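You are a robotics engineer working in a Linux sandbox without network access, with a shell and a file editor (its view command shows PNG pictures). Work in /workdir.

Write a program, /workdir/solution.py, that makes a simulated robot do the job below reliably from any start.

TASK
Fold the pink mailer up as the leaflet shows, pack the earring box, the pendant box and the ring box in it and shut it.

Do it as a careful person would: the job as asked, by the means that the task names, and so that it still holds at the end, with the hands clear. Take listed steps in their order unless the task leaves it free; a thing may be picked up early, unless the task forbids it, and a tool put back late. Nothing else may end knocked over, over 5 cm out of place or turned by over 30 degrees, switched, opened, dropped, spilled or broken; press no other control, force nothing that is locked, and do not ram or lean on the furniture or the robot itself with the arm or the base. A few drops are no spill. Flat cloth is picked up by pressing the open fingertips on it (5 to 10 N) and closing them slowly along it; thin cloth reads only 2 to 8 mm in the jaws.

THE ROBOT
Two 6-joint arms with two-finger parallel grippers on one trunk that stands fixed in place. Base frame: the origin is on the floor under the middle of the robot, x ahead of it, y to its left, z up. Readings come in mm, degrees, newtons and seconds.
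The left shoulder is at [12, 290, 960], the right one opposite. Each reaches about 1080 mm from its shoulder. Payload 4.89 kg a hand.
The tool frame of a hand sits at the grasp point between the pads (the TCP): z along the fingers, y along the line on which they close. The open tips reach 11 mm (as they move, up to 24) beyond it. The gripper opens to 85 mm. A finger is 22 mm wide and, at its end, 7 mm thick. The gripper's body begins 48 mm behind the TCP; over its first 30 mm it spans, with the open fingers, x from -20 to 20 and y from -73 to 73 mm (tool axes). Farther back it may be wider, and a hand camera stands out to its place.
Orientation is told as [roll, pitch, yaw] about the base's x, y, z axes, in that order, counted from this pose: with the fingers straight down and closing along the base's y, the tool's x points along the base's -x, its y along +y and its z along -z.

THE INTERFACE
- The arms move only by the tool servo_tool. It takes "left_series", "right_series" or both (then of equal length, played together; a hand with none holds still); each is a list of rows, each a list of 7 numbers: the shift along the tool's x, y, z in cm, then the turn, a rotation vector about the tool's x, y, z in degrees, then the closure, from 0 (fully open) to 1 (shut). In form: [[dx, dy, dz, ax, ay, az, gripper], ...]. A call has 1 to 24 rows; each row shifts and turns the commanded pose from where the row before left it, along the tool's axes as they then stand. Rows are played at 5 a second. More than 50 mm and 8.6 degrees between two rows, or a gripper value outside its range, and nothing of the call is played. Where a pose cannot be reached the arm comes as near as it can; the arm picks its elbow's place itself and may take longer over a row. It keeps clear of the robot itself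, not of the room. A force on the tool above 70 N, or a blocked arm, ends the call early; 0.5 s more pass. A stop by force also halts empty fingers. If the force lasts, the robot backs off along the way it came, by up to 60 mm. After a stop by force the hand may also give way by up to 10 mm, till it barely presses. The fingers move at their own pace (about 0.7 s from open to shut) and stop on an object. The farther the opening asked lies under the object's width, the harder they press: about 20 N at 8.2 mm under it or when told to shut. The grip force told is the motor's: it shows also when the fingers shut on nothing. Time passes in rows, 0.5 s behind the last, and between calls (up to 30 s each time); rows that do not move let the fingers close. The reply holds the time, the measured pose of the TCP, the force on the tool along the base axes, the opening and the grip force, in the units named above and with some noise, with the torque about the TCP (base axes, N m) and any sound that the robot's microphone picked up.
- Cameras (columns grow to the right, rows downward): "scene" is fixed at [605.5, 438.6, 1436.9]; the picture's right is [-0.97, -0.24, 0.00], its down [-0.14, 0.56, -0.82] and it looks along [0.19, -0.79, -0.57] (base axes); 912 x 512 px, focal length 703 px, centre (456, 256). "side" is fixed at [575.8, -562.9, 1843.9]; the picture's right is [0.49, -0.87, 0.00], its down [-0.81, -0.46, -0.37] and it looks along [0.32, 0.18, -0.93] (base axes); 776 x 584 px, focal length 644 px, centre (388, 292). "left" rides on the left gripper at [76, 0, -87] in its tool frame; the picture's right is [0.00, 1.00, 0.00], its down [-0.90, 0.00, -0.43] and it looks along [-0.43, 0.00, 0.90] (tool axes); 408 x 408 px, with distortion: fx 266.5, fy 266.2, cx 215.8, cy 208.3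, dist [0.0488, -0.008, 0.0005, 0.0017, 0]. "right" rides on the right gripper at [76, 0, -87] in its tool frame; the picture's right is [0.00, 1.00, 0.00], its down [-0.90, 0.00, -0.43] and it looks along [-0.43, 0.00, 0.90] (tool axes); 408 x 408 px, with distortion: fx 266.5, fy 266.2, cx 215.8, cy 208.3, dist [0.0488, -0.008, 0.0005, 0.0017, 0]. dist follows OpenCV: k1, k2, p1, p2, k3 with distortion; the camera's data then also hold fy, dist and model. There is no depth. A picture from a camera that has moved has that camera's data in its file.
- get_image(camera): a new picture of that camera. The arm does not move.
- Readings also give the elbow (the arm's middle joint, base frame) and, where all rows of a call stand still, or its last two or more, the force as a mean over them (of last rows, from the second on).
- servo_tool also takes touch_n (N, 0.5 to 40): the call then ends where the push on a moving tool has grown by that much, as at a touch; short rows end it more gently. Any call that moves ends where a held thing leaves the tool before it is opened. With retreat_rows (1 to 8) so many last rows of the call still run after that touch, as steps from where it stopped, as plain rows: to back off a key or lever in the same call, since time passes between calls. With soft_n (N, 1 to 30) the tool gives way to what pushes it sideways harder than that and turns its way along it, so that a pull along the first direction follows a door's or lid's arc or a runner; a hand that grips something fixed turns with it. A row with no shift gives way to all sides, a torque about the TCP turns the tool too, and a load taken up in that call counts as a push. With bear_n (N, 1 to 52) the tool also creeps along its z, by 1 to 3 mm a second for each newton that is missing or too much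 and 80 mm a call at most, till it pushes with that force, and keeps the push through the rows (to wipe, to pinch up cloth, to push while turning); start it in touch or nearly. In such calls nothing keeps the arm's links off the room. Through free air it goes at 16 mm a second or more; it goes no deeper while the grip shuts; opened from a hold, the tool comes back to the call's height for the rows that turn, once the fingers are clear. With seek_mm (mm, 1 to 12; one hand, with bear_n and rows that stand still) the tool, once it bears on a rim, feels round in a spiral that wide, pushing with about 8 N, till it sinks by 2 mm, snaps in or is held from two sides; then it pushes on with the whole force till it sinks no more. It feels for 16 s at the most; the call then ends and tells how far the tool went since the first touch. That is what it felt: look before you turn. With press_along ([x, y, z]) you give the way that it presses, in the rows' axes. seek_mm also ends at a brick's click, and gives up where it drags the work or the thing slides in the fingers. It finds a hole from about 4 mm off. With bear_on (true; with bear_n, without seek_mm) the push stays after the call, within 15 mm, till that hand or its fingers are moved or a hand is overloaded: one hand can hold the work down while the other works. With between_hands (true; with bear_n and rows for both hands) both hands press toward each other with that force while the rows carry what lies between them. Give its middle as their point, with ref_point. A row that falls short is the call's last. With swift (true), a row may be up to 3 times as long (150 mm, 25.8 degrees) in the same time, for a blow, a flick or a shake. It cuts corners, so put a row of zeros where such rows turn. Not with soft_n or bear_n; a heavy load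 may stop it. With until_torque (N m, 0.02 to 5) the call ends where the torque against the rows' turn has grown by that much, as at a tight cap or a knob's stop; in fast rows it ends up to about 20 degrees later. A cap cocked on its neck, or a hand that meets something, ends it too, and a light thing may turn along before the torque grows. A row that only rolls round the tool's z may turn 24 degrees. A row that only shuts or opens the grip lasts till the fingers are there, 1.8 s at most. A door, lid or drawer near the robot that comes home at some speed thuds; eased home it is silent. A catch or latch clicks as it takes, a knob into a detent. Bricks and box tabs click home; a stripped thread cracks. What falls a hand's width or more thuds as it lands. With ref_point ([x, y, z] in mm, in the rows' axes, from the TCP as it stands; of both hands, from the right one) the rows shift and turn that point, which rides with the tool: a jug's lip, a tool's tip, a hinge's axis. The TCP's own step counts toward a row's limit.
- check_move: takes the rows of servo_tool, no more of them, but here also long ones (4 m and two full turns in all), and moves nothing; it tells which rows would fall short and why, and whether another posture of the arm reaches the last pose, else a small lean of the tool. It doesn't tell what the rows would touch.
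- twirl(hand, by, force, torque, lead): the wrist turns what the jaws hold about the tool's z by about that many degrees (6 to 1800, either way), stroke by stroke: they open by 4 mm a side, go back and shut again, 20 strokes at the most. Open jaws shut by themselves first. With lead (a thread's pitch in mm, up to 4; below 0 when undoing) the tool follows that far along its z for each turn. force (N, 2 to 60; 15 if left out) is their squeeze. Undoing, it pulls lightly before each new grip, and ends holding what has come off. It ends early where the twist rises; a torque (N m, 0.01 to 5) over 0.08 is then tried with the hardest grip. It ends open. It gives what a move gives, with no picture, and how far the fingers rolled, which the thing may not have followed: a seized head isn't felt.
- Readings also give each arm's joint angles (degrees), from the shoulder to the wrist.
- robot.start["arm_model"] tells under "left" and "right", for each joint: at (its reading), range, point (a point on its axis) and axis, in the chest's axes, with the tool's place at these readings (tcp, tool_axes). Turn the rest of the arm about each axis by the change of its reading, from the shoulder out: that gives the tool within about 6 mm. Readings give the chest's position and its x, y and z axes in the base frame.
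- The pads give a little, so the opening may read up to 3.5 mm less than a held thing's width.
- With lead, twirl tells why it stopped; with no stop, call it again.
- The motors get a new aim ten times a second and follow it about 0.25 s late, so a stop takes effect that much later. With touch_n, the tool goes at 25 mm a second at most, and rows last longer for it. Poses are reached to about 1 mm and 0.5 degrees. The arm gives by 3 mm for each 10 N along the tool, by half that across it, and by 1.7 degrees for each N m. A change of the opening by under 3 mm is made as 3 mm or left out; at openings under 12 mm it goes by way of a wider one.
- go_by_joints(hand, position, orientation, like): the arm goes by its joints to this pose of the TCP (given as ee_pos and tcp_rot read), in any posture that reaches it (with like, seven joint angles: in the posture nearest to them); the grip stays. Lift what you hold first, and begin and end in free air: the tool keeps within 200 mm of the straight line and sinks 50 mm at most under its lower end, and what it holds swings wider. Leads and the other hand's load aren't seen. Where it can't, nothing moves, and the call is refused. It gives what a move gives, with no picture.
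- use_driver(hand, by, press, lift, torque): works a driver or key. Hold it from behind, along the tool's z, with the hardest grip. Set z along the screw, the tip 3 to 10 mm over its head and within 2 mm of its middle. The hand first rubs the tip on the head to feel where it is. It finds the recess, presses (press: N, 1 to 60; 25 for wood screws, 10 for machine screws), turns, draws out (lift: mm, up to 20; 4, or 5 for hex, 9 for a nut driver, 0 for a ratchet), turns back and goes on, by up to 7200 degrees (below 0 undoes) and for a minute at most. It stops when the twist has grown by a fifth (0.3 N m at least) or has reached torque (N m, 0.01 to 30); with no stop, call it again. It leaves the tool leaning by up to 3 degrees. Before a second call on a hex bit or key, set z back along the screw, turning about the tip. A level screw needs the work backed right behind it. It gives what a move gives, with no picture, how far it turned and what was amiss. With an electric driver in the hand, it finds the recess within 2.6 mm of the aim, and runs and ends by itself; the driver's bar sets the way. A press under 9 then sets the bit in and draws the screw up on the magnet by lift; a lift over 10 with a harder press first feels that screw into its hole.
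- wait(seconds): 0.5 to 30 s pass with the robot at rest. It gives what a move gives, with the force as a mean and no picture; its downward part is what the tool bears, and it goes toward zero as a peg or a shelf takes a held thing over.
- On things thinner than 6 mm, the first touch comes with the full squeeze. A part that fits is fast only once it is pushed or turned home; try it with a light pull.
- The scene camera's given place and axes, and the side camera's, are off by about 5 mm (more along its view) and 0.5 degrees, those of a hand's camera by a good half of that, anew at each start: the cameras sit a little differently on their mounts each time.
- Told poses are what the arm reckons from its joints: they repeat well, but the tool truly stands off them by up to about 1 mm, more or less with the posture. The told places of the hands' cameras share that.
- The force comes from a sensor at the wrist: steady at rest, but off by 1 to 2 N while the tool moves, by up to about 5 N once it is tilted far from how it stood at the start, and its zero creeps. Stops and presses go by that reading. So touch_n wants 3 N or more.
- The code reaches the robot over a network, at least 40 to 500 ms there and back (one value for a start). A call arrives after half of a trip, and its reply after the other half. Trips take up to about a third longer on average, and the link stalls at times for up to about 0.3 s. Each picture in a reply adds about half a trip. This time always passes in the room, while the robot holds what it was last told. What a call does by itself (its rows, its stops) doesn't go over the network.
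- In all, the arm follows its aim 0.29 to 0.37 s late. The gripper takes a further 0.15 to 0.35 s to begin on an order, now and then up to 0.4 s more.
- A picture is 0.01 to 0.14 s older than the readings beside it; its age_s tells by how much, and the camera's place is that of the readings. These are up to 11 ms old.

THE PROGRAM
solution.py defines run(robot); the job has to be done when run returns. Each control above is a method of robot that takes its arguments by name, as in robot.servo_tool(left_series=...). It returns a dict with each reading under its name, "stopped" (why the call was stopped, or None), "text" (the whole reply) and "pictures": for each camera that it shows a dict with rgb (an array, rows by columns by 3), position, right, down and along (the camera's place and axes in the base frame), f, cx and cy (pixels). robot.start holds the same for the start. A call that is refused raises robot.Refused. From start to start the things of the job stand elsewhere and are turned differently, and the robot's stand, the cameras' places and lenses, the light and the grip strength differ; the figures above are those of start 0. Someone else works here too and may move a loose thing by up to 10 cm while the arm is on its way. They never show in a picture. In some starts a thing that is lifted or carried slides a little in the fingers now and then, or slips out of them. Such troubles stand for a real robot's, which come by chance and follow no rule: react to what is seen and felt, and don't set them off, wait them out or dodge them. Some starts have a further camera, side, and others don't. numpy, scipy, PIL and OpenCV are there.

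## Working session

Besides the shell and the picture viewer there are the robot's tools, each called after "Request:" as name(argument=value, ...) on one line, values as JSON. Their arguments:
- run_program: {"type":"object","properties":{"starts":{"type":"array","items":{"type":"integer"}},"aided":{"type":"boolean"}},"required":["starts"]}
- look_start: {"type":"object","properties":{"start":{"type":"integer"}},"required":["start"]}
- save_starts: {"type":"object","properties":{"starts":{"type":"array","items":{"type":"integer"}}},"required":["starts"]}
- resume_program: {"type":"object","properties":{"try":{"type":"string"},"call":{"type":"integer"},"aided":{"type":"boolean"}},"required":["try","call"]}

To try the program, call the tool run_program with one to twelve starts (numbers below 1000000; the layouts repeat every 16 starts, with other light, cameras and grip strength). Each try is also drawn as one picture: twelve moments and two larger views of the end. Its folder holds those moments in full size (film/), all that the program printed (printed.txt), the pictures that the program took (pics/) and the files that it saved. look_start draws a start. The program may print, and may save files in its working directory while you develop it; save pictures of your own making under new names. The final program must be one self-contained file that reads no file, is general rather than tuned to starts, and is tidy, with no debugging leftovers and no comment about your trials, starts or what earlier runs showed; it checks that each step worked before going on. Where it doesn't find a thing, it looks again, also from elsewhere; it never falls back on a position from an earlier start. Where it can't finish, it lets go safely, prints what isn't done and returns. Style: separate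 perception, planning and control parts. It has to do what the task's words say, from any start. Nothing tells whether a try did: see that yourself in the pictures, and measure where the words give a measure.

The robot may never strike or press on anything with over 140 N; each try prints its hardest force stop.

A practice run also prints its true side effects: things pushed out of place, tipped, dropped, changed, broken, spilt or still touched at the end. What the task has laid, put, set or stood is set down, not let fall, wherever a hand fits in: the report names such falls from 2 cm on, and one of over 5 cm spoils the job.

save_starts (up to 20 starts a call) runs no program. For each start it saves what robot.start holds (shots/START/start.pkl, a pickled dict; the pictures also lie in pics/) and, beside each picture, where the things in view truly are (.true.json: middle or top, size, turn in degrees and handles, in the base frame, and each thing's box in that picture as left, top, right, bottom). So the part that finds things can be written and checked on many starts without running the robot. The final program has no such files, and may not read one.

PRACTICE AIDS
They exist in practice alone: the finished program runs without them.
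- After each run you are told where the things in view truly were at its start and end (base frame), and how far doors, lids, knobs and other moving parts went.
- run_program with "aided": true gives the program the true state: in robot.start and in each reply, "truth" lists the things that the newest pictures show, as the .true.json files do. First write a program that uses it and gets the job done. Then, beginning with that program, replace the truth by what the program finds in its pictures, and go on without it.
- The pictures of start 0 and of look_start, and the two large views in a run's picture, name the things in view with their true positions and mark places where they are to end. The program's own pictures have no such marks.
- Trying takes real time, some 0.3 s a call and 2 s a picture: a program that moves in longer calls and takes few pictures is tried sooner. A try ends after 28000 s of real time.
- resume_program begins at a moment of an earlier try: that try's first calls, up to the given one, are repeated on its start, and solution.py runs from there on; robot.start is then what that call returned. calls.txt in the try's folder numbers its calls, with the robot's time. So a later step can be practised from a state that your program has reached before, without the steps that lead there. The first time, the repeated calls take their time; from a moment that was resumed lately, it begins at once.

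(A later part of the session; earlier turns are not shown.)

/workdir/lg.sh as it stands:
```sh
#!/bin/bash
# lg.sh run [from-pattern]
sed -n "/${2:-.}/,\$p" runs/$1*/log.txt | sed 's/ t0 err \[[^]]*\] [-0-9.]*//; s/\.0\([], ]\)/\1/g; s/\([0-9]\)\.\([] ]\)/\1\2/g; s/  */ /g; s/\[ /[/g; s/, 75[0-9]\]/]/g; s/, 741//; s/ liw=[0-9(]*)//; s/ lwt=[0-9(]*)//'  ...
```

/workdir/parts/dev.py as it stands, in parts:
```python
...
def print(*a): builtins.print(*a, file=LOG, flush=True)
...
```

Request:
run_program(starts=[32,35,37,38,40,42,43,47], aided=true)

```text
start 32: the program ran to its end; ended at 1018 s after 402 calls; force stops 0; side effects: none; picture: runs/080_start32/film.png
truly, at the start (base frame, mm): pink mailer middle [824.0, -364.0, 741.0], turned -86.0 degrees; earring box middle [960.0, -184.0, 750.0], turned 140.0 degrees; pink mailer inside top [828.0, -364.0, 743.0], turned -86.0 degrees; pendant box middle [887.0, -96.0, 749.0], turned 177.0 degrees; ring box middle [795.0, -104.0, 752.0], turned 12.0 degrees; pink mailer front wall middle [751.0, -370.0, 741.0], turned to 0.0 degrees (shut 90.0, open 0.0); pink mailer right front ear middle [760.0, -470.0, 741.0], turned to -0.0 degrees (shut 90.0, open 0.0); polish jar middle [755.0, 15.0, 760.0], turned -90.0 degrees; pink mailer left front ear middle [744.0, -269.0, 741.0], turned to -0.0 degrees (shut 90.0, open 0.0); cleaner bottle middle [755.0, -42.0, 773.0], turned -90.0 degrees; wax stick middle [813.0, 15.0, 763.0], turned -90.0 degrees; pink mailer right outer wall middle [832.0, -472.0, 741.0], turned to -0.0 degrees (shut 90.0, open 0.0); pink mailer right wall top middle [834.0, -499.0, 741.0], turned to -0.0 degrees (shut 90.0, open 0.0); pink mailer left outer wall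 middle [815.0, -257.0, 741.0], turned to -0.0 degrees (shut 90.0, open 0.0); pink mailer right inner wall middle [836.0, -525.0, 741.0], turned to 0.0 degrees (shut 90.0, open 0.0); ear back tin middle [817.0, -42.0, 760.0], turned -90.0 degrees
truly, at the end (base frame, mm): pink mailer middle [704.0, -341.0, 741.0], turned -92.0 degrees; earring box middle [704.0, -383.0, 753.0], turned 178.0 degrees; pink mailer inside top [708.0, -341.0, 743.0], turned -92.0 degrees; pendant box middle [709.0, -293.0, 752.0], turned 88.0 degrees; ring box middle [707.0, -334.0, 755.0], turned -2.0 degrees; pink mailer right wall top middle [702.0, -421.0, 789.0], turned to 92.4 degrees (shut 90.0, open 0.0); pink mailer right lid wing middle [703.0, -413.0, 770.0], turned to 89.1 degrees (shut 90.0, open 0.0); pink mailer right front ear middle [674.0, -420.0, 764.0], turned to 89.4 degrees (shut 90.0, open 0.0); pink mailer right outer wall middle [702.0, -424.0, 766.0], turned to 89.4 degrees (shut 90.0, open 0.0); pink mailer right inner wall middle [702.0, -417.0, 766.0], turned to 86.7 degrees (shut 90.0, open 0.0); pink mailer right back ear middle [730.0, -421.0, 764.0], turned to 89.4 degrees (shut 90.0, open 0.0); pink mailer lid middle [705.0, -341.0, 787.0], turned to 91.4 degrees (shut 90.0, open 0.0); pink mailer front wall middle [655.0, -339.0, 765.0], turned to 89.2 degrees (shut 90.0, open 0.0); pink mailer tuck flap middle [658.0, -340.0, 765.0], turned to 88.0 degrees (shut 90.0, open 0.0); pink mailer back wall middle [753.0, -342.0, 766.0], turned to 91.3 degrees (shut 90.0, open 0.0); pink mailer left wall top middle [707.0, -260.0, 789.0], turned to 91.8 degrees (shut 90.0, open 0.0)
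truly, parts that move: pink mailer front wall turns from 90 (shut) to 0 (open) degrees: 0 at the start, 0 to 89.6 on the way, 89.2 at the end; pink mailer right front ear turns from 90 (shut) to 0 (open) degrees: -0 at the start, -0 to 171.3 on the way, 89.4 at the end; pink mailer left front ear turns from 90 (shut) to 0 (open) degrees: -0 at the start, -0 to 170.3 on the way, 89.4 at the end; pink mailer right outer wall turns from 90 (shut) to 0 (open) degrees: -0 at the start, -0.1 to 90.5 on the way, 89.4 at the end; pink mailer right wall top turns from 90 (shut) to 0 (open) degrees: -0 at the start, -0 to 98.9 on the way, 92.4 at the end; pink mailer left outer wall turns from 90 (shut) to 0 (open) degrees: -0 at the start, -0.1 to 90.5 on the way, 89.4 at the end; pink mailer right inner wall turns from 90 (shut) to 0 (open) degrees: 0 at the start, 0 to 109.7 on the way, 86.7 at the end; pink mailer left wall top turns from 90 (shut) to 0 (open) degrees: -0 at the start, -0 to 99.1 on the way, 91.8 at the end

start 35: the program ran to its end; ended at 989 s after 421 calls; force stops 0; side effects: none; picture: runs/080_start35/film.png
truly, at the start (base frame, mm): pink mailer middle [835.0, -423.0, 741.0], turned -65.0 degrees; earring box middle [717.0, -172.0, 750.0], turned 71.0 degrees; pink mailer inside top [839.0, -421.0, 743.0], turned -65.0 degrees; pendant box middle [936.0, -184.0, 749.0], turned 172.0 degrees; ring box middle [854.0, -213.0, 752.0], turned 134.0 degrees; polish jar middle [755.0, -35.0, 760.0], turned -90.0 degrees; cleaner bottle middle [755.0, -92.0, 773.0], turned -90.0 degrees; wax stick middle [813.0, -35.0, 763.0], turned -90.0 degrees; dusting brush middle [865.0, -35.0, 772.0], turned -90.0 degrees; ear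 back tin middle [817.0, -92.0, 760.0], turned -90.0 degrees; yellow cloth middle [881.0, 128.0, 756.0], its own corners [[781.0, 159.0, 752.0], [801.0, 90.0, 752.0], [966.0, 114.0, 741.0], [954.0, 210.0, 741.0]], 29% lying open; pink mailer front wall middle [769.0, -453.0, 741.0], turned to 0.0 degrees (shut 90.0, open 0.0); buffing block middle [893.0, -92.0, 758.0], turned -90.0 degrees; pink mailer left front ear middle [728.0, -361.0, 741.0], turned to -0.0 degrees (shut 90.0, open 0.0); pink mailer right front ear middle [813.0, -544.0, 741.0], turned to -0.0 degrees (shut 90.0, open 0.0); pink mailer left outer wall middle [790.0, -325.0, 741.0], turned to -0.0 degrees (shut 90.0, open 0.0)
truly, at the end (base frame, mm): pink mailer middle [707.0, -345.0, 741.0], turned -93.0 degrees; earring box middle [706.0, -384.0, 753.0], turned 88.0 degrees; pink mailer inside top [711.0, -345.0, 743.0], turned -93.0 degrees; pendant box middle [713.0, -300.0, 752.0], turned 87.0 degrees; ring box middle [710.0, -339.0, 755.0], turned 88.0 degrees; pink mailer right wall top middle [703.0, -425.0, 789.0], turned to 92.6 degrees (shut 90.0, open 0.0); pink mailer right lid wing middle [704.0, -417.0, 770.0], turned to 90.1 degrees (shut 90.0, open 0.0); pink mailer right front ear middle [675.0, -424.0, 764.0], turned to 89.4 degrees (shut 90.0, open 0.0); pink mailer right outer wall middle [703.0, -428.0, 766.0], turned to 89.4 degrees (shut 90.0, open 0.0); pink mailer right inner wall middle [703.0, -421.0, 766.0], turned to 86.6 degrees (shut 90.0, open 0.0); pink mailer right back ear middle [731.0, -426.0, 764.0], turned to 89.4 degrees (shut 90.0, open 0.0); pink mailer lid middle [708.0, -345.0, 787.0], turned to 91.4 degrees (shut 90.0, open 0.0); pink mailer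 front wall middle [658.0, -343.0, 765.0], turned to 89.2 degrees (shut 90.0, open 0.0); pink mailer tuck flap middle [661.0, -343.0, 765.0], turned to 88.0 degrees (shut 90.0, open 0.0); pink mailer back wall middle [755.0, -347.0, 766.0], turned to 91.3 degrees (shut 90.0, open 0.0); pink mailer left wall top middle [711.0, -265.0, 790.0], turned to 86.0 degrees (shut 90.0, open 0.0)
truly, parts that move: pink mailer front wall turns from 90 (shut) to 0 (open) degrees: 0 at the start, 0 to 90.1 on the way, 89.2 at the end; pink mailer left front ear turns from 90 (shut) to 0 (open) degrees: -0 at the start, -0 to 168.8 on the way, 89.4 at the end; pink mailer right front ear turns from 90 (shut) to 0 (open) degrees: -0 at the start, -0 to 170.6 on the way, 89.4 at the end; pink mailer left outer wall turns from 90 (shut) to 0 (open) degrees: -0 at the start, -0.2 to 90.6 on the way, 89.4 at the end; pink mailer right wall top turns from 90 (shut) to 0 (open) degrees: -0 at the start, -1.3 to 99 on the way, 92.6 at the end; pink mailer right inner wall turns from 90 (shut) to 0 (open) degrees: 0 at the start, -1.1 to 109.6 on the way, 86.6 at the end; pink mailer right outer wall turns from 90 (shut) to 0 (open) degrees: -0 at the start, -0 to 90.5 on the way, 89.4 at the end; pink mailer right back ear turns from 90 (shut) to 0 (open) degrees: 0 at the start, 0 to 169.2 on the way, 89.4 at the end

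start 37: the program ran to its end; ended at 999 s after 444 calls; force stops 0; side effects: none; picture: runs/080_start37/film.png
truly, at the start (base frame, mm): pink mailer middle [727.0, -462.0, 741.0], turned -44.0 degrees; earring box middle [926.0, -197.0, 750.0], turned 85.0 degrees; pink mailer inside top [729.0, -459.0, 743.0], turned -44.0 degrees; pendant box middle [826.0, -88.0, 749.0], turned -93.0 degrees; ring box middle [796.0, -208.0, 752.0], turned -172.0 degrees; polish jar middle [705.0, 15.0, 760.0], turned -90.0 degrees; cleaner bottle middle [705.0, -42.0, 773.0], turned -90.0 degrees; wax stick middle [763.0, 15.0, 763.0], turned -90.0 degrees; ear back tin middle [767.0, -42.0, 760.0], turned -90.0 degrees; dusting brush middle [815.0, 15.0, 772.0], turned -90.0 degrees; yellow cloth middle [831.0, 178.0, 756.0], its own corners [[731.0, 209.0, 752.0], [751.0, 140.0, 752.0], [916.0, 164.0, 741.0], [904.0, 260.0, 741.0]], 29% lying open; buffing block middle [843.0, -42.0, 758.0], turned -90.0 degrees; pink mailer left front ear middle [604.0, -443.0, 741.0], turned to -0.0 degrees (shut 90.0, open 0.0); pink mailer front wall middle [676.0, -514.0, 741.0], turned to 0.0 degrees (shut 90.0, open 0.0); pink mailer left outer wall middle [650.0, -387.0, 741.0], turned to -0.0 degrees (shut 90.0, open 0.0); pink mailer left wall top middle [630.0, -368.0, 741.0], turned to -0.0 degrees (shut 90.0, open 0.0)
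truly, at the end (base frame, mm): pink mailer middle [658.0, -343.0, 741.0], turned -90.0 degrees; earring box middle [660.0, -382.0, 753.0], turned 90.0 degrees; pink mailer inside top [662.0, -343.0, 743.0], turned -90.0 degrees; pendant box middle [661.0, -296.0, 752.0], turned -90.0 degrees; ring box middle [660.0, -336.0, 755.0], turned 180.0 degrees; pink mailer right wall top middle [658.0, -423.0, 789.0], turned to 93.0 degrees (shut 90.0, open 0.0); pink mailer right lid wing middle [658.0, -415.0, 770.0], turned to 89.4 degrees (shut 90.0, open 0.0); pink mailer right front ear middle [629.0, -423.0, 764.0], turned to 89.4 degrees (shut 90.0, open 0.0); pink mailer right outer wall middle [658.0, -426.0, 766.0], turned to 89.4 degrees (shut 90.0, open 0.0); pink mailer right inner wall middle [658.0, -419.0, 766.0], turned to 86.2 degrees (shut 90.0, open 0.0); pink mailer right back ear middle [685.0, -423.0, 764.0], turned to 89.4 degrees (shut 90.0, open 0.0); pink mailer lid middle [658.0, -343.0, 787.0], turned to 91.4 degrees (shut 90.0, open 0.0); pink mailer front wall middle [608.0, -343.0, 765.0], turned to 89.2 degrees (shut 90.0, open 0.0); pink mailer tuck flap middle [611.0, -343.0, 765.0], turned to 88.1 degrees (shut 90.0, open 0.0); pink mailer back wall middle [706.0, -343.0, 766.0], turned to 91.3 degrees (shut 90.0, open 0.0); pink mailer left wall top middle [657.0, -262.0, 790.0], turned to 89.2 degrees (shut 90.0, open 0.0)
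truly, parts that move: pink mailer left front ear turns from 90 (shut) to 0 (open) degrees: -0 at the start, -0 to 168.3 on the way, 89.4 at the end; pink mailer front wall turns from 90 (shut) to 0 (open) degrees: 0 at the start, 0 to 90.2 on the way, 89.2 at the end; pink mailer left outer wall turns from 90 (shut) to 0 (open) degrees: -0 at the start, -0.2 to 90.6 on the way, 89.4 at the end; pink mailer left wall top turns from 90 (shut) to 0 (open) degrees: -0 at the start, -0.7 to 99.3 on the way, 89.2 at the end; pink mailer left inner wall turns from 90 (shut) to 0 (open) degrees: 0 at the start, -0.5 to 109.8 on the way, 89.9 at the end; pink mailer right front ear turns from 90 (shut) to 0 (open) degrees: -0 at the start, -0 to 169.2 on the way, 89.4 at the end; pink mailer left back ear turns from 90 (shut) to 0 (open) degrees: 0 at the start, 0 to 170.1 on the way, 89.4 at the end; pink mailer right outer wall turns from 90 (shut) to 0 (open) degrees: -0 at the start, -0.1 to 90.5 on the way, 89.4 at the end

start 38: the program ran to its end; ended at 1027 s after 420 calls; force stops 0; side effects: none; picture: runs/080_start38/film.png
truly, at the start (base frame, mm): pink mailer middle [774.0, -379.0, 741.0], turned 44.0 degrees; earring box middle [732.0, -103.0, 750.0], turned 159.0 degrees; pink mailer inside top [772.0, -377.0, 743.0], turned 44.0 degrees; pendant box middle [810.0, -152.0, 749.0], turned 11.0 degrees; ring box middle [965.0, -228.0, 752.0], turned -118.0 degrees; cleaner bottle middle [705.0, -42.0, 773.0], turned -90.0 degrees; polish jar middle [705.0, 15.0, 760.0], turned -90.0 degrees; wax stick middle [763.0, 15.0, 763.0], turned -90.0 degrees; pink mailer left inner wall middle [658.0, -492.0, 741.0], turned to 0.0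 degrees (shut 90.0, open 0.0); ear back tin middle [767.0, -42.0, 760.0], turned -90.0 degrees; pink mailer left back ear middle [652.0, -398.0, 741.0], turned to 0.0 degrees (shut 90.0, open 0.0); pink mailer left lid wing middle [609.0, -337.0, 741.0], turned to 0.0 degrees (shut 90.0, open 0.0); pink mailer left wall top middle [678.0, -473.0, 741.0], turned to -0.0 degrees (shut 90.0, open 0.0); pink mailer left outer wall middle [697.0, -454.0, 741.0], turned to -0.0 degrees (shut 90.0, open 0.0); dusting brush middle [815.0, 15.0, 772.0], turned -90.0 degrees; pink mailer tuck flap middle [627.0, -227.0, 741.0], turned to -0.0 degrees (shut 90.0, open 0.0)
truly, at the end (base frame, mm): pink mailer middle [656.0, -342.0, 741.0], turned -91.0 degrees; earring box middle [658.0, -382.0, 753.0], turned 179.0 degrees; pink mailer inside top [660.0, -342.0, 743.0], turned -91.0 degrees; pendant box middle [660.0, -298.0, 752.0], turned 89.0 degrees; ring box middle [658.0, -337.0, 755.0], turned -91.0 degrees; pink mailer right wall top middle [655.0, -422.0, 789.0], turned to 92.6 degrees (shut 90.0, open 0.0); pink mailer right lid wing middle [656.0, -414.0, 770.0], turned to 89.3 degrees (shut 90.0, open 0.0); pink mailer right front ear middle [627.0, -422.0, 764.0], turned to 89.4 degrees (shut 90.0, open 0.0); pink mailer right outer wall middle [655.0, -426.0, 766.0], turned to 89.4 degrees (shut 90.0, open 0.0); pink mailer right inner wall middle [655.0, -418.0, 766.0], turned to 86.6 degrees (shut 90.0, open 0.0); pink mailer right back ear middle [683.0, -422.0, 764.0], turned to 89.4 degrees (shut 90.0, open 0.0); pink mailer lid middle [657.0, -342.0, 787.0], turned to 91.4 degrees (shut 90.0, open 0.0); pink mailer front wall middle [607.0, -342.0,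 765.0], turned to 89.2 degrees (shut 90.0, open 0.0); pink mailer tuck flap middle [610.0, -342.0, 765.0], turned to 88.0 degrees (shut 90.0, open 0.0); pink mailer back wall middle [705.0, -343.0, 766.0], turned to 91.2 degrees (shut 90.0, open 0.0); pink mailer left wall top middle [657.0, -262.0, 790.0], turned to 88.7 degrees (shut 90.0, open 0.0)
truly, parts that move: pink mailer left inner wall turns from 90 (shut) to 0 (open) degrees: 0 at the start, 0 to 109 on the way, 90.4 at the end; pink mailer left back ear turns from 90 (shut) to 0 (open) degrees: 0 at the start, 0 to 169.1 on the way, 89.4 at the end; pink mailer left lid wing turns from 90 (shut) to 0 (open) degrees: 0 at the start, 0 to 166.2 on the way, 89.6 at the end; pink mailer left wall top turns from 90 (shut) to 0 (open) degrees: -0 at the start, -0 to 99.2 on the way, 88.7 at the end; pink mailer left outer wall turns from 90 (shut) to 0 (open) degrees: -0 at the start, -0.1 to 90.6 on the way, 89.4 at the end; pink mailer tuck flap turns from 90 (shut) to 0 (open) degrees: -0 at the start, -0 to 127 on the way, 88 at the end; pink mailer left front ear turns from 90 (shut) to 0 (open) degrees: -0 at the start, -0 to 168.9 on the way, 89.4 at the end; pink mailer lid turns from 90 (shut) to 0 (open) degrees: -0 at the start, -9.4 to 91.5 on the way, 91.4 at the end

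start 40: the program ran to its end; ended at 947 s after 415 calls; force stops 0; side effects: none; picture: runs/080_start40/film.png
truly, at the start (base frame, mm): pink mailer middle [792.0, -363.0, 741.0], turned -82.0 degrees; earring box middle [796.0, -102.0, 750.0], turned -94.0 degrees; pink mailer inside top [796.0, -363.0, 743.0], turned -82.0 degrees; pendant box middle [707.0, -109.0, 749.0], turned 142.0 degrees; ring box middle [884.0, -113.0, 752.0], turned -23.0 degrees; pink mailer front wall middle [720.0, -373.0, 741.0], turned to 0.0 degrees (shut 90.0, open 0.0); cleaner bottle middle [705.0, -42.0, 773.0], turned -90.0 degrees; polish jar middle [705.0, 15.0, 760.0], turned -90.0 degrees; pink mailer left front ear middle [707.0, -273.0, 741.0], turned to -0.0 degrees (shut 90.0, open 0.0); pink mailer right front ear middle [735.0, -473.0, 741.0], turned to -0.0 degrees (shut 90.0, open 0.0); wax stick middle [763.0, 15.0, 763.0], turned -90.0 degrees; ear back tin middle [767.0, -42.0, 760.0], turned -90.0 degrees; pink mailer left outer wall middle [777.0, -257.0, 741.0], turned to -0.0 degrees (shut 90.0, open 0.0); dusting brush middle [815.0, 15.0, 772.0], turned -90.0 degrees; pink mailer right outer wall middle [807.0, -470.0, 741.0], turned to -0.0 degrees (shut 90.0, open 0.0); pink mailer left wall top middle [773.0, -230.0, 741.0], turned to -0.0 degrees (shut 90.0, open 0.0)
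truly, at the end (base frame, mm): pink mailer middle [660.0, -343.0, 741.0], turned -90.0 degrees; earring box middle [661.0, -384.0, 753.0], turned -90.0 degrees; pink mailer inside top [664.0, -343.0, 743.0], turned -90.0 degrees; pendant box middle [660.0, -295.0, 752.0], turned 91.0 degrees; ring box middle [662.0, -336.0, 755.0], turned 0.0 degrees; pink mailer right wall top middle [660.0, -423.0, 789.0], turned to 92.5 degrees (shut 90.0, open 0.0); pink mailer right lid wing middle [660.0, -415.0, 770.0], turned to 88.6 degrees (shut 90.0, open 0.0); pink mailer right front ear middle [631.0, -423.0, 764.0], turned to 89.4 degrees (shut 90.0, open 0.0); pink mailer right outer wall middle [660.0, -426.0, 766.0], turned to 89.4 degrees (shut 90.0, open 0.0); pink mailer right inner wall middle [660.0, -419.0, 766.0], turned to 86.6 degrees (shut 90.0, open 0.0); pink mailer right back ear middle [687.0, -423.0, 764.0], turned to 89.4 degrees (shut 90.0, open 0.0); pink mailer lid middle [660.0, -343.0, 787.0], turned to 91.3 degrees (shut 90.0, open 0.0); pink mailer front wall middle [610.0, -343.0, 765.0], turned to 89.2 degrees (shut 90.0, open 0.0); pink mailer tuck flap middle [613.0, -343.0, 765.0], turned to 88.1 degrees (shut 90.0, open 0.0); pink mailer back wall middle [708.0, -343.0, 766.0], turned to 91.3 degrees (shut 90.0, open 0.0); pink mailer left wall top middle [659.0, -262.0, 790.0], turned to 86.7 degrees (shut 90.0, open 0.0)
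truly, parts that move: pink mailer front wall turns from 90 (shut) to 0 (open) degrees: 0 at the start, 0 to 90.6 on the way, 89.2 at the end; pink mailer left front ear turns from 90 (shut) to 0 (open) degrees: -0 at the start, -0 to 168.6 on the way, 89.4 at the end; pink mailer right front ear turns from 90 (shut) to 0 (open) degrees: -0 at the start, -0 to 170.4 on the way, 89.4 at the end; pink mailer left outer wall turns from 90 (shut) to 0 (open) degrees: -0 at the start, -0.1 to 90.5 on the way, 89.4 at the end; pink mailer right outer wall turns from 90 (shut) to 0 (open) degrees: -0 at the start, -0 to 90.5 on the way, 89.4 at the end; pink mailer left wall top turns from 90 (shut) to 0 (open) degrees: -0 at the start, -1.1 to 99.2 on the way, 86.7 at the end; pink mailer right wall top turns from 90 (shut) to 0 (open) degrees: -0 at the start, -0 to 99 on the way, 92.5 at the end; pink mailer right inner wall turns from 90 (shut) to 0 (open) degrees: 0 at the start, 0 to 110.6 on the way, 86.6 at the end

start 42: the program ran to its end; ended at 1030 s after 427 calls; force stops 0; side effects: none; picture: runs/080_start42/film.png
truly, at the start (base frame, mm): pink mailer middle [824.0, -372.0, 741.0], turned -81.0 degrees; earring box middle [682.0, -153.0, 750.0], turned -24.0 degrees; pink mailer inside top [828.0, -371.0, 743.0], turned -81.0 degrees; pendant box middle [790.0, -98.0, 749.0], turned 107.0 degrees; ring box middle [917.0, -176.0, 752.0], turned -19.0 degrees; pink mailer front wall middle [752.0, -383.0, 741.0], turned to 0.0 degrees (shut 90.0, open 0.0); pink mailer right front ear middle [770.0, -483.0, 741.0], turned to -0.0 degrees (shut 90.0, open 0.0); pink mailer left front ear middle [737.0, -284.0, 741.0], turned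 to -0.0 degrees (shut 90.0, open 0.0); pink mailer right outer wall middle [841.0, -478.0, 741.0], turned to -0.0 degrees (shut 90.0, open 0.0); pink mailer right wall top middle [846.0, -505.0, 741.0], turned to -0.0 degrees (shut 90.0, open 0.0); polish jar middle [705.0, 15.0, 760.0], turned -90.0 degrees; cleaner bottle middle [705.0, -42.0, 773.0], turned -90.0 degrees; pink mailer right inner wall middle [850.0, -531.0, 741.0], turned to 0.0 degrees (shut 90.0, open 0.0); pink mailer left outer wall middle [807.0, -265.0, 741.0], turned to -0.0 degrees (shut 90.0, open 0.0); pink mailer left wall top middle [803.0, -238.0, 741.0], turned to -0.0 degrees (shut 90.0, open 0.0); wax stick middle [763.0, 15.0, 763.0], turned -90.0 degrees
truly, at the end (base frame, mm): pink mailer middle [658.0, -339.0, 741.0], turned -92.0 degrees; earring box middle [656.0, -378.0, 753.0], turned -3.0 degrees; pink mailer inside top [662.0, -339.0, 743.0], turned -92.0 degrees; pendant box middle [662.0, -296.0, 752.0], turned 87.0 degrees; ring box middle [659.0, -334.0, 755.0], turned -3.0 degrees; pink mailer right wall top middle [655.0, -419.0, 789.0], turned to 92.5 degrees (shut 90.0, open 0.0); pink mailer right lid wing middle [655.0, -411.0, 770.0], turned to 89.9 degrees (shut 90.0, open 0.0); pink mailer right front ear middle [626.0, -418.0, 764.0], turned to 89.4 degrees (shut 90.0, open 0.0); pink mailer right outer wall middle [655.0, -423.0, 766.0], turned to 89.4 degrees (shut 90.0, open 0.0); pink mailer right inner wall middle [655.0, -416.0, 766.0], turned to 86.6 degrees (shut 90.0, open 0.0); pink mailer right back ear middle [682.0, -420.0, 764.0], turned to 89.4 degrees (shut 90.0, open 0.0); pink mailer lid middle [658.0, -339.0, 787.0], turned to 91.4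 degrees (shut 90.0, open 0.0); pink mailer front wall middle [608.0, -337.0, 765.0], turned to 89.2 degrees (shut 90.0, open 0.0); pink mailer tuck flap middle [611.0, -338.0, 765.0], turned to 88.0 degrees (shut 90.0, open 0.0); pink mailer back wall middle [706.0, -341.0, 766.0], turned to 91.2 degrees (shut 90.0, open 0.0); pink mailer left wall top middle [661.0, -259.0, 790.0], turned to 88.4 degrees (shut 90.0, open 0.0)
truly, parts that move: pink mailer front wall turns from 90 (shut) to 0 (open) degrees: 0 at the start, 0 to 89.7 on the way, 89.2 at the end; pink mailer right front ear turns from 90 (shut) to 0 (open) degrees: -0 at the start, -0 to 169 on the way, 89.4 at the end; pink mailer left front ear turns from 90 (shut) to 0 (open) degrees: -0 at the start, -0 to 168.9 on the way, 89.4 at the end; pink mailer right outer wall turns from 90 (shut) to 0 (open) degrees: -0 at the start, -0.1 to 90.5 on the way, 89.4 at the end; pink mailer right wall top turns from 90 (shut) to 0 (open) degrees: -0 at the start, -0.1 to 99.1 on the way, 92.5 at the end; pink mailer right inner wall turns from 90 (shut) to 0 (open) degrees: 0 at the start, 0 to 109.5 on the way, 86.6 at the end; pink mailer left outer wall turns from 90 (shut) to 0 (open) degrees: -0 at the start, -0.2 to 90.5 on the way, 89.4 at the end; pink mailer left wall top turns from 90 (shut) to 0 (open) degrees: -0 at the start, -0.5 to 99.2 on the way, 88.4 at the end

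start 43: the program ran to its end; ended at 933 s after 448 calls; force stops 0; side effects: none; picture: runs/080_start43/film.png
truly, at the start (base frame, mm): pink mailer middle [766.0, -498.0, 741.0], turned -97.0 degrees; earring box middle [728.0, -214.0, 750.0], turned -16.0 degrees; pink mailer inside top [770.0, -498.0, 743.0], turned -97.0 degrees; pendant box middle [920.0, -274.0, 749.0], turned -124.0 degrees; ring box middle [683.0, -298.0, 752.0], turned -28.0 degrees; pink mailer right front ear middle [684.0, -589.0, 741.0], turned to -0.0 degrees (shut 90.0, open 0.0); pink mailer front wall middle [694.0, -489.0, 741.0], turned to 0.0 degrees (shut 90.0, open 0.0); polish jar middle [755.0, -85.0, 760.0], turned -90.0 degrees; cleaner bottle middle [755.0, -142.0, 773.0], turned -90.0 degrees; pink mailer right outer wall middle [754.0, -604.0, 741.0], turned to -0.0 degrees (shut 90.0, open 0.0); pink mailer right wall top middle [751.0, -632.0, 741.0], turned to -0.0 degrees (shut 90.0, open 0.0); pink mailer right inner wall middle [748.0, -658.0, 741.0], turned to 0.0 degrees (shut 90.0, open 0.0); wax stick middle [813.0, -85.0, 763.0], turned -90.0 degrees; pink mailer left front ear middle [707.0, -389.0, 741.0], turned to -0.0 degrees (shut 90.0, open 0.0); ear back tin middle [817.0, -142.0, 760.0], turned -90.0 degrees; dusting brush middle [865.0, -85.0, 772.0], turned -90.0 degrees
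truly, at the end (base frame, mm): pink mailer middle [706.0, -341.0, 741.0], turned -91.0 degrees; earring box middle [707.0, -381.0, 753.0], turned -1.0 degrees; pink mailer inside top [710.0, -341.0, 743.0], turned -91.0 degrees; pendant box middle [706.0, -296.0, 752.0], turned -91.0 degrees; ring box middle [706.0, -335.0, 755.0], turned -1.0 degrees; pink mailer right wall top middle [705.0, -422.0, 789.0], turned to 92.4 degrees (shut 90.0, open 0.0); pink mailer right lid wing middle [706.0, -413.0, 770.0], turned to 92.6 degrees (shut 90.0, open 0.0); pink mailer right front ear middle [677.0, -421.0, 764.0], turned to 89.4 degrees (shut 90.0, open 0.0); pink mailer right outer wall middle [705.0, -425.0, 766.0], turned to 89.4 degrees (shut 90.0, open 0.0); pink mailer right inner wall middle [705.0, -418.0, 766.0], turned to 86.8 degrees (shut 90.0, open 0.0); pink mailer right back ear middle [733.0, -422.0, 764.0], turned to 89.4 degrees (shut 90.0, open 0.0); pink mailer lid middle [707.0, -341.0, 787.0], turned to 91.4 degrees (shut 90.0, open 0.0); pink mailer front wall middle [657.0, -341.0, 765.0], turned to 89.2 degrees (shut 90.0, open 0.0); pink mailer tuck flap middle [660.0, -341.0, 765.0], turned to 88.0 degrees (shut 90.0, open 0.0); pink mailer back wall middle [755.0, -342.0, 766.0], turned to 91.3 degrees (shut 90.0, open 0.0); pink mailer left wall top middle [707.0, -261.0, 790.0], turned to 90.1 degrees (shut 90.0, open 0.0)
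truly, parts that move: pink mailer right front ear turns from 90 (shut) to 0 (open) degrees: -0 at the start, -0 to 169.8 on the way, 89.4 at the end; pink mailer front wall turns from 90 (shut) to 0 (open) degrees: 0 at the start, 0 to 90.5 on the way, 89.2 at the end; pink mailer right outer wall turns from 90 (shut) to 0 (open) degrees: -0 at the start, -0.1 to 90.5 on the way, 89.4 at the end; pink mailer right wall top turns from 90 (shut) to 0 (open) degrees: -0 at the start, -1.2 to 99 on the way, 92.4 at the end; pink mailer right inner wall turns from 90 (shut) to 0 (open) degrees: 0 at the start, -0.9 to 110.1 on the way, 86.8 at the end; pink mailer left front ear turns from 90 (shut) to 0 (open) degrees: -0 at the start, -0 to 168.4 on the way, 89.4 at the end; pink mailer right back ear turns from 90 (shut) to 0 (open) degrees: 0 at the start, 0 to 170.4 on the way, 89.4 at the end; pink mailer back wall turns from 90 (shut) to 0 (open) degrees: -0 at the start, -0.1 to 91.4 on the way, 91.3 at the end

start 47: the program ran to its end; ended at 1171 s after 477 calls; force stops 0; side effects: none; picture: runs/080_start47/film.png
truly, at the start (base frame, mm): pink mailer middle [822.0, -468.0, 741.0], turned -78.0 degrees; earring box middle [765.0, -229.0, 750.0], turned 81.0 degrees; pink mailer inside top [826.0, -468.0, 743.0], turned -78.0 degrees; pendant box middle [652.0, -259.0, 749.0], turned 36.0 degrees; ring box middle [845.0, -223.0, 752.0], turned -31.0 degrees; polish jar middle [705.0, -85.0, 760.0], turned -90.0 degrees; cleaner bottle middle [705.0, -142.0, 773.0], turned -90.0 degrees; wax stick middle [763.0, -85.0, 763.0], turned -90.0 degrees; ear back tin middle [767.0, -142.0, 760.0], turned -90.0 degrees; dusting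 brush middle [815.0, -85.0, 772.0], turned -90.0 degrees; yellow cloth middle [831.0, 78.0, 756.0], its own corners [[731.0, 109.0, 752.0], [751.0, 40.0, 752.0], [916.0, 64.0, 741.0], [904.0, 160.0, 741.0]], 29% lying open; buffing block middle [843.0, -142.0, 758.0], turned -90.0 degrees
truly, at the end (base frame, mm): pink mailer middle [660.0, -350.0, 741.0], turned -90.0 degrees; earring box middle [661.0, -391.0, 753.0], turned 90.0 degrees; pink mailer inside top [664.0, -350.0, 743.0], turned -90.0 degrees; pendant box middle [660.0, -305.0, 752.0], turned 90.0 degrees; ring box middle [661.0, -345.0, 755.0], turned -2.0 degrees; pink mailer right wall top middle [661.0, -430.0, 789.0], turned to 91.4 degrees (shut 90.0, open 0.0); pink mailer right lid wing middle [661.0, -422.0, 770.0], turned to 89.5 degrees (shut 90.0, open 0.0); pink mailer right front ear middle [632.0, -430.0, 764.0], turned to 89.4 degrees (shut 90.0, open 0.0); pink mailer right outer wall middle [661.0, -433.0, 766.0], turned to 89.4 degrees (shut 90.0, open 0.0); pink mailer right inner wall middle [661.0, -426.0, 766.0], turned to 87.8 degrees (shut 90.0, open 0.0); pink mailer right back ear middle [688.0, -430.0, 764.0], turned to 89.4 degrees (shut 90.0, open 0.0); pink mailer lid middle [661.0, -350.0, 787.0], turned to 91.5 degrees (shut 90.0, open 0.0); pink mailer front wall middle [611.0, -350.0, 765.0], turned to 89.2 degrees (shut 90.0, open 0.0); pink mailer tuck flap middle [614.0, -350.0, 765.0], turned to 88.0 degrees (shut 90.0, open 0.0); pink mailer back wall middle [709.0, -350.0, 766.0], turned to 91.2 degrees (shut 90.0, open 0.0); pink mailer left wall top middle [660.0, -270.0, 790.0], turned to 84.6 degrees (shut 90.0, open 0.0)
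truly, parts that move: pink mailer right front ear turns from 90 (shut) to 0 (open) degrees: -0 at the start, -0 to 169.4 on the way, 89.4 at the end; pink mailer right wall top turns from 90 (shut) to 0 (open) degrees: -0 at the start, -0 to 98.8 on the way, 91.4 at the end; pink mailer right inner wall turns from 90 (shut) to 0 (open) degrees: 0 at the start, 0 to 108.7 on the way, 87.8 at the end; pink mailer right outer wall turns from 90 (shut) to 0 (open) degrees: -0 at the start, -0.1 to 90.5 on the way, 89.4 at the end; pink mailer front wall turns from 90 (shut) to 0 (open) degrees: 0 at the start, 0 to 89.7 on the way, 89.2 at the end; pink mailer right back ear turns from 90 (shut) to 0 (open) degrees: 0 at the start, 0 to 168.3 on the way, 89.4 at the end; pink mailer left front ear turns from 90 (shut) to 0 (open) degrees: -0 at the start, -0 to 168.6 on the way, 89.4 at the end; pink mailer back wall turns from 90 (shut) to 0 (open) degrees: -0 at the start, -0 to 91.3 on the way, 91.2 at the end
```

```bash
cd /workdir; for s in 32 35 37 38 40 42 43 47; do echo "--- $s"; cat runs/080_start$s/printed.txt | head -5; grep -E "TROUBLE|OFF|clearance|_lid|==" runs/080_start$s/log.txt | sed 's/== \([0-9]*\) .* call /\1@/' | tr '\n' ';' | cut -c1-700; echo; done
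```

```text
--- 32
0@0 ;1@19 645.0;2@58 ;3@103 ;4@130 ;5@165 ;6@194 ;7@216 ;8@244 ;9@270 ;10@290 ;11@308 ;clearance 2.7;12@372 ;398 tuck_lid True;

--- 35
0@0 ;1@19 646.5;2@59 ;3@110 ;4@137 ;5@172 ;6@201 ;7@223 ;8@251 ;9@278 ;10@298 ;11@316 ;clearance 1.6;clearance 3.9;12@391 ;417 tuck_lid True;

--- 37
0@0 ;1@19 596.0;2@72 ;3@129 ;4@156 ;5@191 ;6@220 ;7@242 ;8@269 ;9@296 ;10@316 ;11@334 ;clearance 2.4;clearance 4.8;12@414 ;440 tuck_lid True;

--- 38
0@0 ;1@19 595.5;2@58 ;3@109 ;4@136 ;5@171 ;6@200 ;7@222 ;8@249 ;9@276 ;10@296 ;11@314 ;clearance 2.4;clearance 5.2;12@390 ;416 tuck_lid True;

--- 40
0@0 ;1@19 595.5;2@58 ;3@117 ;4@144 ;5@179 ;6@208 ;7@230 ;8@257 ;9@283 ;10@303 ;11@321 ;clearance 2.8;12@385 ;411 tuck_lid True;

--- 42
0@0 ;1@19 596.5;2@58 ;3@117 ;4@144 ;5@179 ;6@208 ;7@230 ;8@257 ;9@283 ;10@303 ;11@321 ;clearance 2.4;clearance 5.1;12@397 ;423 tuck_lid True;

--- 43
0@0 ;1@19 645.5;2@60 ;3@111 ;4@138 ;5@173 ;6@202 ;7@224 ;8@257 ;9@284 ;10@324 ;11@342 ;clearance 1.0;clearance 4.7;12@418 ;444 tuck_lid True;

--- 47
0@0 ;1@19 596.5;2@55 ;3@114 ;4@141 ;5@176 ;6@205 ;7@227 ;8@286 ;9@313 ;10@333 ;11@369 ;clearance 0.7;clearance 3.0;12@445 ;473 tuck_lid True;
```

```bash
cd /workdir; ./lg.sh 080_start47 '== 7' 200
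```

```text
== 7 rolling the left wall over call 227 
234 card 0.87 [650 -337] -92 bw=40(40) fw=44(45)
241 card 0.90 [650 -337] -92 bw=40(40) fw=44(44)
 245 r [647.8 -417.6 800.3] F [0.3 -0.2 4 ] o 13.1 row 24 held thing left the too 
252 card 0.83 [655 -338] -91 bw=81(82) fw=48(48)
259 card 0.89 [652 -338] -91 bw=41(40) fw=44(44) rbe=83(89) rfe=83(88)
267 card 0.84 [652 -338] -91 t1 err [-0.5 1.2] -0.1 bw=88(87) fw=88(87) lid=-9(0) rbe=84(89) rfe=83(88)
 277 l [656.4 -261.2 817.1] F [0.5 0.2 12.1] o 0 click
286 card 0.86 [658 -344] -89 rbe=80(89) rfe=83(88) row=36(41)
== 8 rolling the right wall over call 286 
 295 r [654.6 -415.4 776.2] F [-0.1 -1.2 0.9] o 28 row 1 held thing left the tool 
 302 r [661.9 -421 817 ] F [-3.5 0.1 17.1] o 0 click
313 card 0.88 [657 -344] -89 row=89(89)
== 9 folding the right wing call 313 
333 card 0.87 [657 -345] -89 rw=90(90)
== 10 folding the left wing call 333 
351 card 0.87 [658 -347] -90 lw=88(87)
369 card 0.86 [659 -348] -90 lw=92(91)
== 11 packing the boxes call 369 
371 card 0.96 [659 -348] -90
389 card 0.94 [659 -348] -90 | earr [11 1] 0
396 card 0.96 [659 -348] -90 | earr [44 1] 0
412 card 0.96 [660 -348] -90 | earr [44 1] 0 | pend [-33 -2] 0
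419 card 0.95 [660 -348] -90 | earr [44 1] 0 | pend [-47 -1] 0
433 card 0.96 [660 -348] -90 | earr [44 1] 0 | pend [-47 -1] 0 | ring [-5 0] -2
clearance 0.7
445 card 0.97 [659 -347] -90 | earr [41 2] 0 | pend [-45 0] -1 | ring [-5 1] -2
clearance 3.0
== 12 shutting the lid call 445 
449 card 0.87 [659 -347] -90 lid=-1(-2) | earr [41 2] 0 | pend [-45 0] -1 | ring [-5 1] -2
 462 r [637.6 -347.9 852.6] F [-0.7 -1.3 2.7] o 33.6 row 4 held thing left the tool 
 465 r [625.8 -348.3 833.2] F [-1.3 -2 2.5] o 32.3 row 3 held thing left the tool 
473 tuck_lid True
477 card 0.94 [660 -350] -90 lid=92(108) | earr [41 1] 0 | pend [-45 0] 0 | ring [-5 1] -2
```

View /workdir/runs/080_start47/film.png

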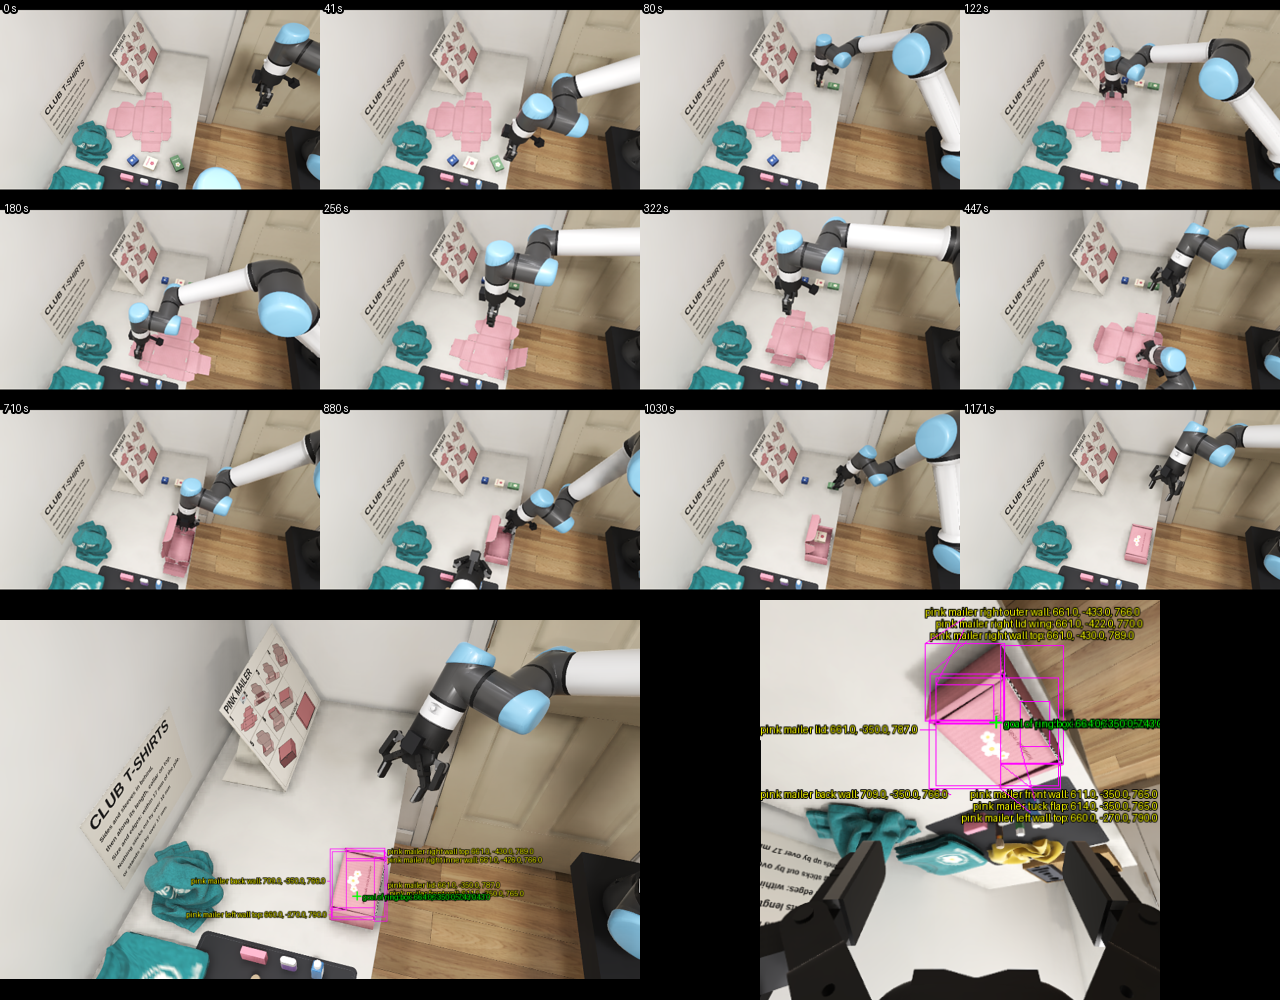

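```bash
cd /workdir; cat > t_wt.py <<'E'
import pickle,sys,glob
for d in sorted(glob.glob(f'runs/{sys.argv[1]}*')):
    R=pickle.load(open(d+'/rec.pkl','rb')); last=None; out=[]
    for r in R:
        T=r['truth']; v=tuple(round(T[k]['now']) if k in T else None for k in ('pink mailer left wall top','pink mailer left inner wall','pink mailer right wall top','pink mailer right inner wall'))
        if v[0] and v!=last and None not in v: out.append(f"{r['call']}:{v[0]}/{v[1]},{v[2]}/{v[3]}"); last=v
    print(d[5:],' '.join(out))
E
python3 t_wt.py 080; python3 - <<'E'
import pickle
R=pickle.load(open('/workdir/runs/080_start47/rec.pkl','rb'))
for k,v in R[-2]['truth'].items():
    if k.startswith('pink'): print(k, {a:b for a,b in v.items() if a not in('name','box','axis','centre','hinge','handles')})
E
```

```text
080_start32 165:1/1,1/1 268:93/86,95/84 288:92/87,95/84 306:92/87,92/87
080_start35 172:1/1,1/1 276:87/92,95/84 296:86/93,95/84 314:86/93,93/86 419:86/93,93/87
080_start37 191:1/1,1/1 294:91/88,95/84 314:90/90,95/84 332:90/90,93/86 442:89/90,93/86
080_start38 171:1/1,1/1 274:90/89,95/84 294:89/90,95/84 312:89/90,93/86 418:89/90,93/87
080_start40 179:1/1,1/1 281:88/92,95/84 301:87/92,95/84 319:87/92,93/87 413:87/92,92/87
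080_start42 179:1/1,1/1 281:89/90,95/84 301:88/91,95/84 319:88/91,93/87 397:88/91,92/87
080_start43 173:1/1,1/1 282:93/86,95/84 302:92/88,95/84 322:90/89,95/84 340:90/89,92/87
080_start47 176:1/1,1/1 311:85/94,95/84 349:85/94,93/86 367:85/94,91/88
pink mailer {'size': [166.0, 98.0, 3.0], 'yaw': -90.0, 'tilt': 0, 'foot_top_z': [740.0, 743.0]}
pink mailer inside {'top': [664.0, -350.0, 743.0], 'size': [122.0, 71.0], 'yaw': -90.0}
pink mailer lid {'moves': 'turns', 'pivot': [708.0, -350.0, 789.0], 'now': 91.5, 'shut_open': [90.0, 0.0]}
pink mailer left wall top {'moves': 'turns', 'pivot': [660.0, -266.0, 789.0], 'now': 84.6, 'shut_open': [90.0, 0.0]}
pink mailer right wall top {'moves': 'turns', 'pivot': [661.0, -434.0, 789.0], 'now': 91.4, 'shut_open': [90.0, 0.0]}
pink mailer front wall {'moves': 'turns', 'pivot': [611.0, -350.0, 741.0], 'now': 89.2, 'shut_open': [90.0, 0.0]}
pink mailer tuck flap {'moves': 'turns', 'pivot': [614.0, -350.0, 785.0], 'now': 88.0, 'shut_open': [90.0, 0.0]}
pink mailer back wall {'moves': 'turns', 'pivot': [709.0, -350.0, 741.0], 'now': 91.2, 'shut_open': [90.0, 0.0]}
pink mailer left lid wing {'moves': 'turns', 'pivot': [662.0, -278.0, 787.0], 'now': 92.1, 'shut_open': [90.0, 0.0]}
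pink mailer right lid wing {'moves': 'turns', 'pivot': [663.0, -422.0, 787.0], 'now': 89.5, 'shut_open': [90.0, 0.0]}
pink mailer left inner wall {'moves': 'turns', 'pivot': [660.0, -273.0, 790.0], 'now': 94.5, 'shut_open': [90.0, 0.0]}
pink mailer right inner wall {'moves': 'turns', 'pivot': [661.0, -427.0, 789.0], 'now': 87.8, 'shut_open': [90.0, 0.0]}
pink mailer left outer wall {'moves': 'turns', 'pivot': [660.0, -267.0, 741.0], 'now': 89.4, 'shut_open': [90.0, 0.0]}
```

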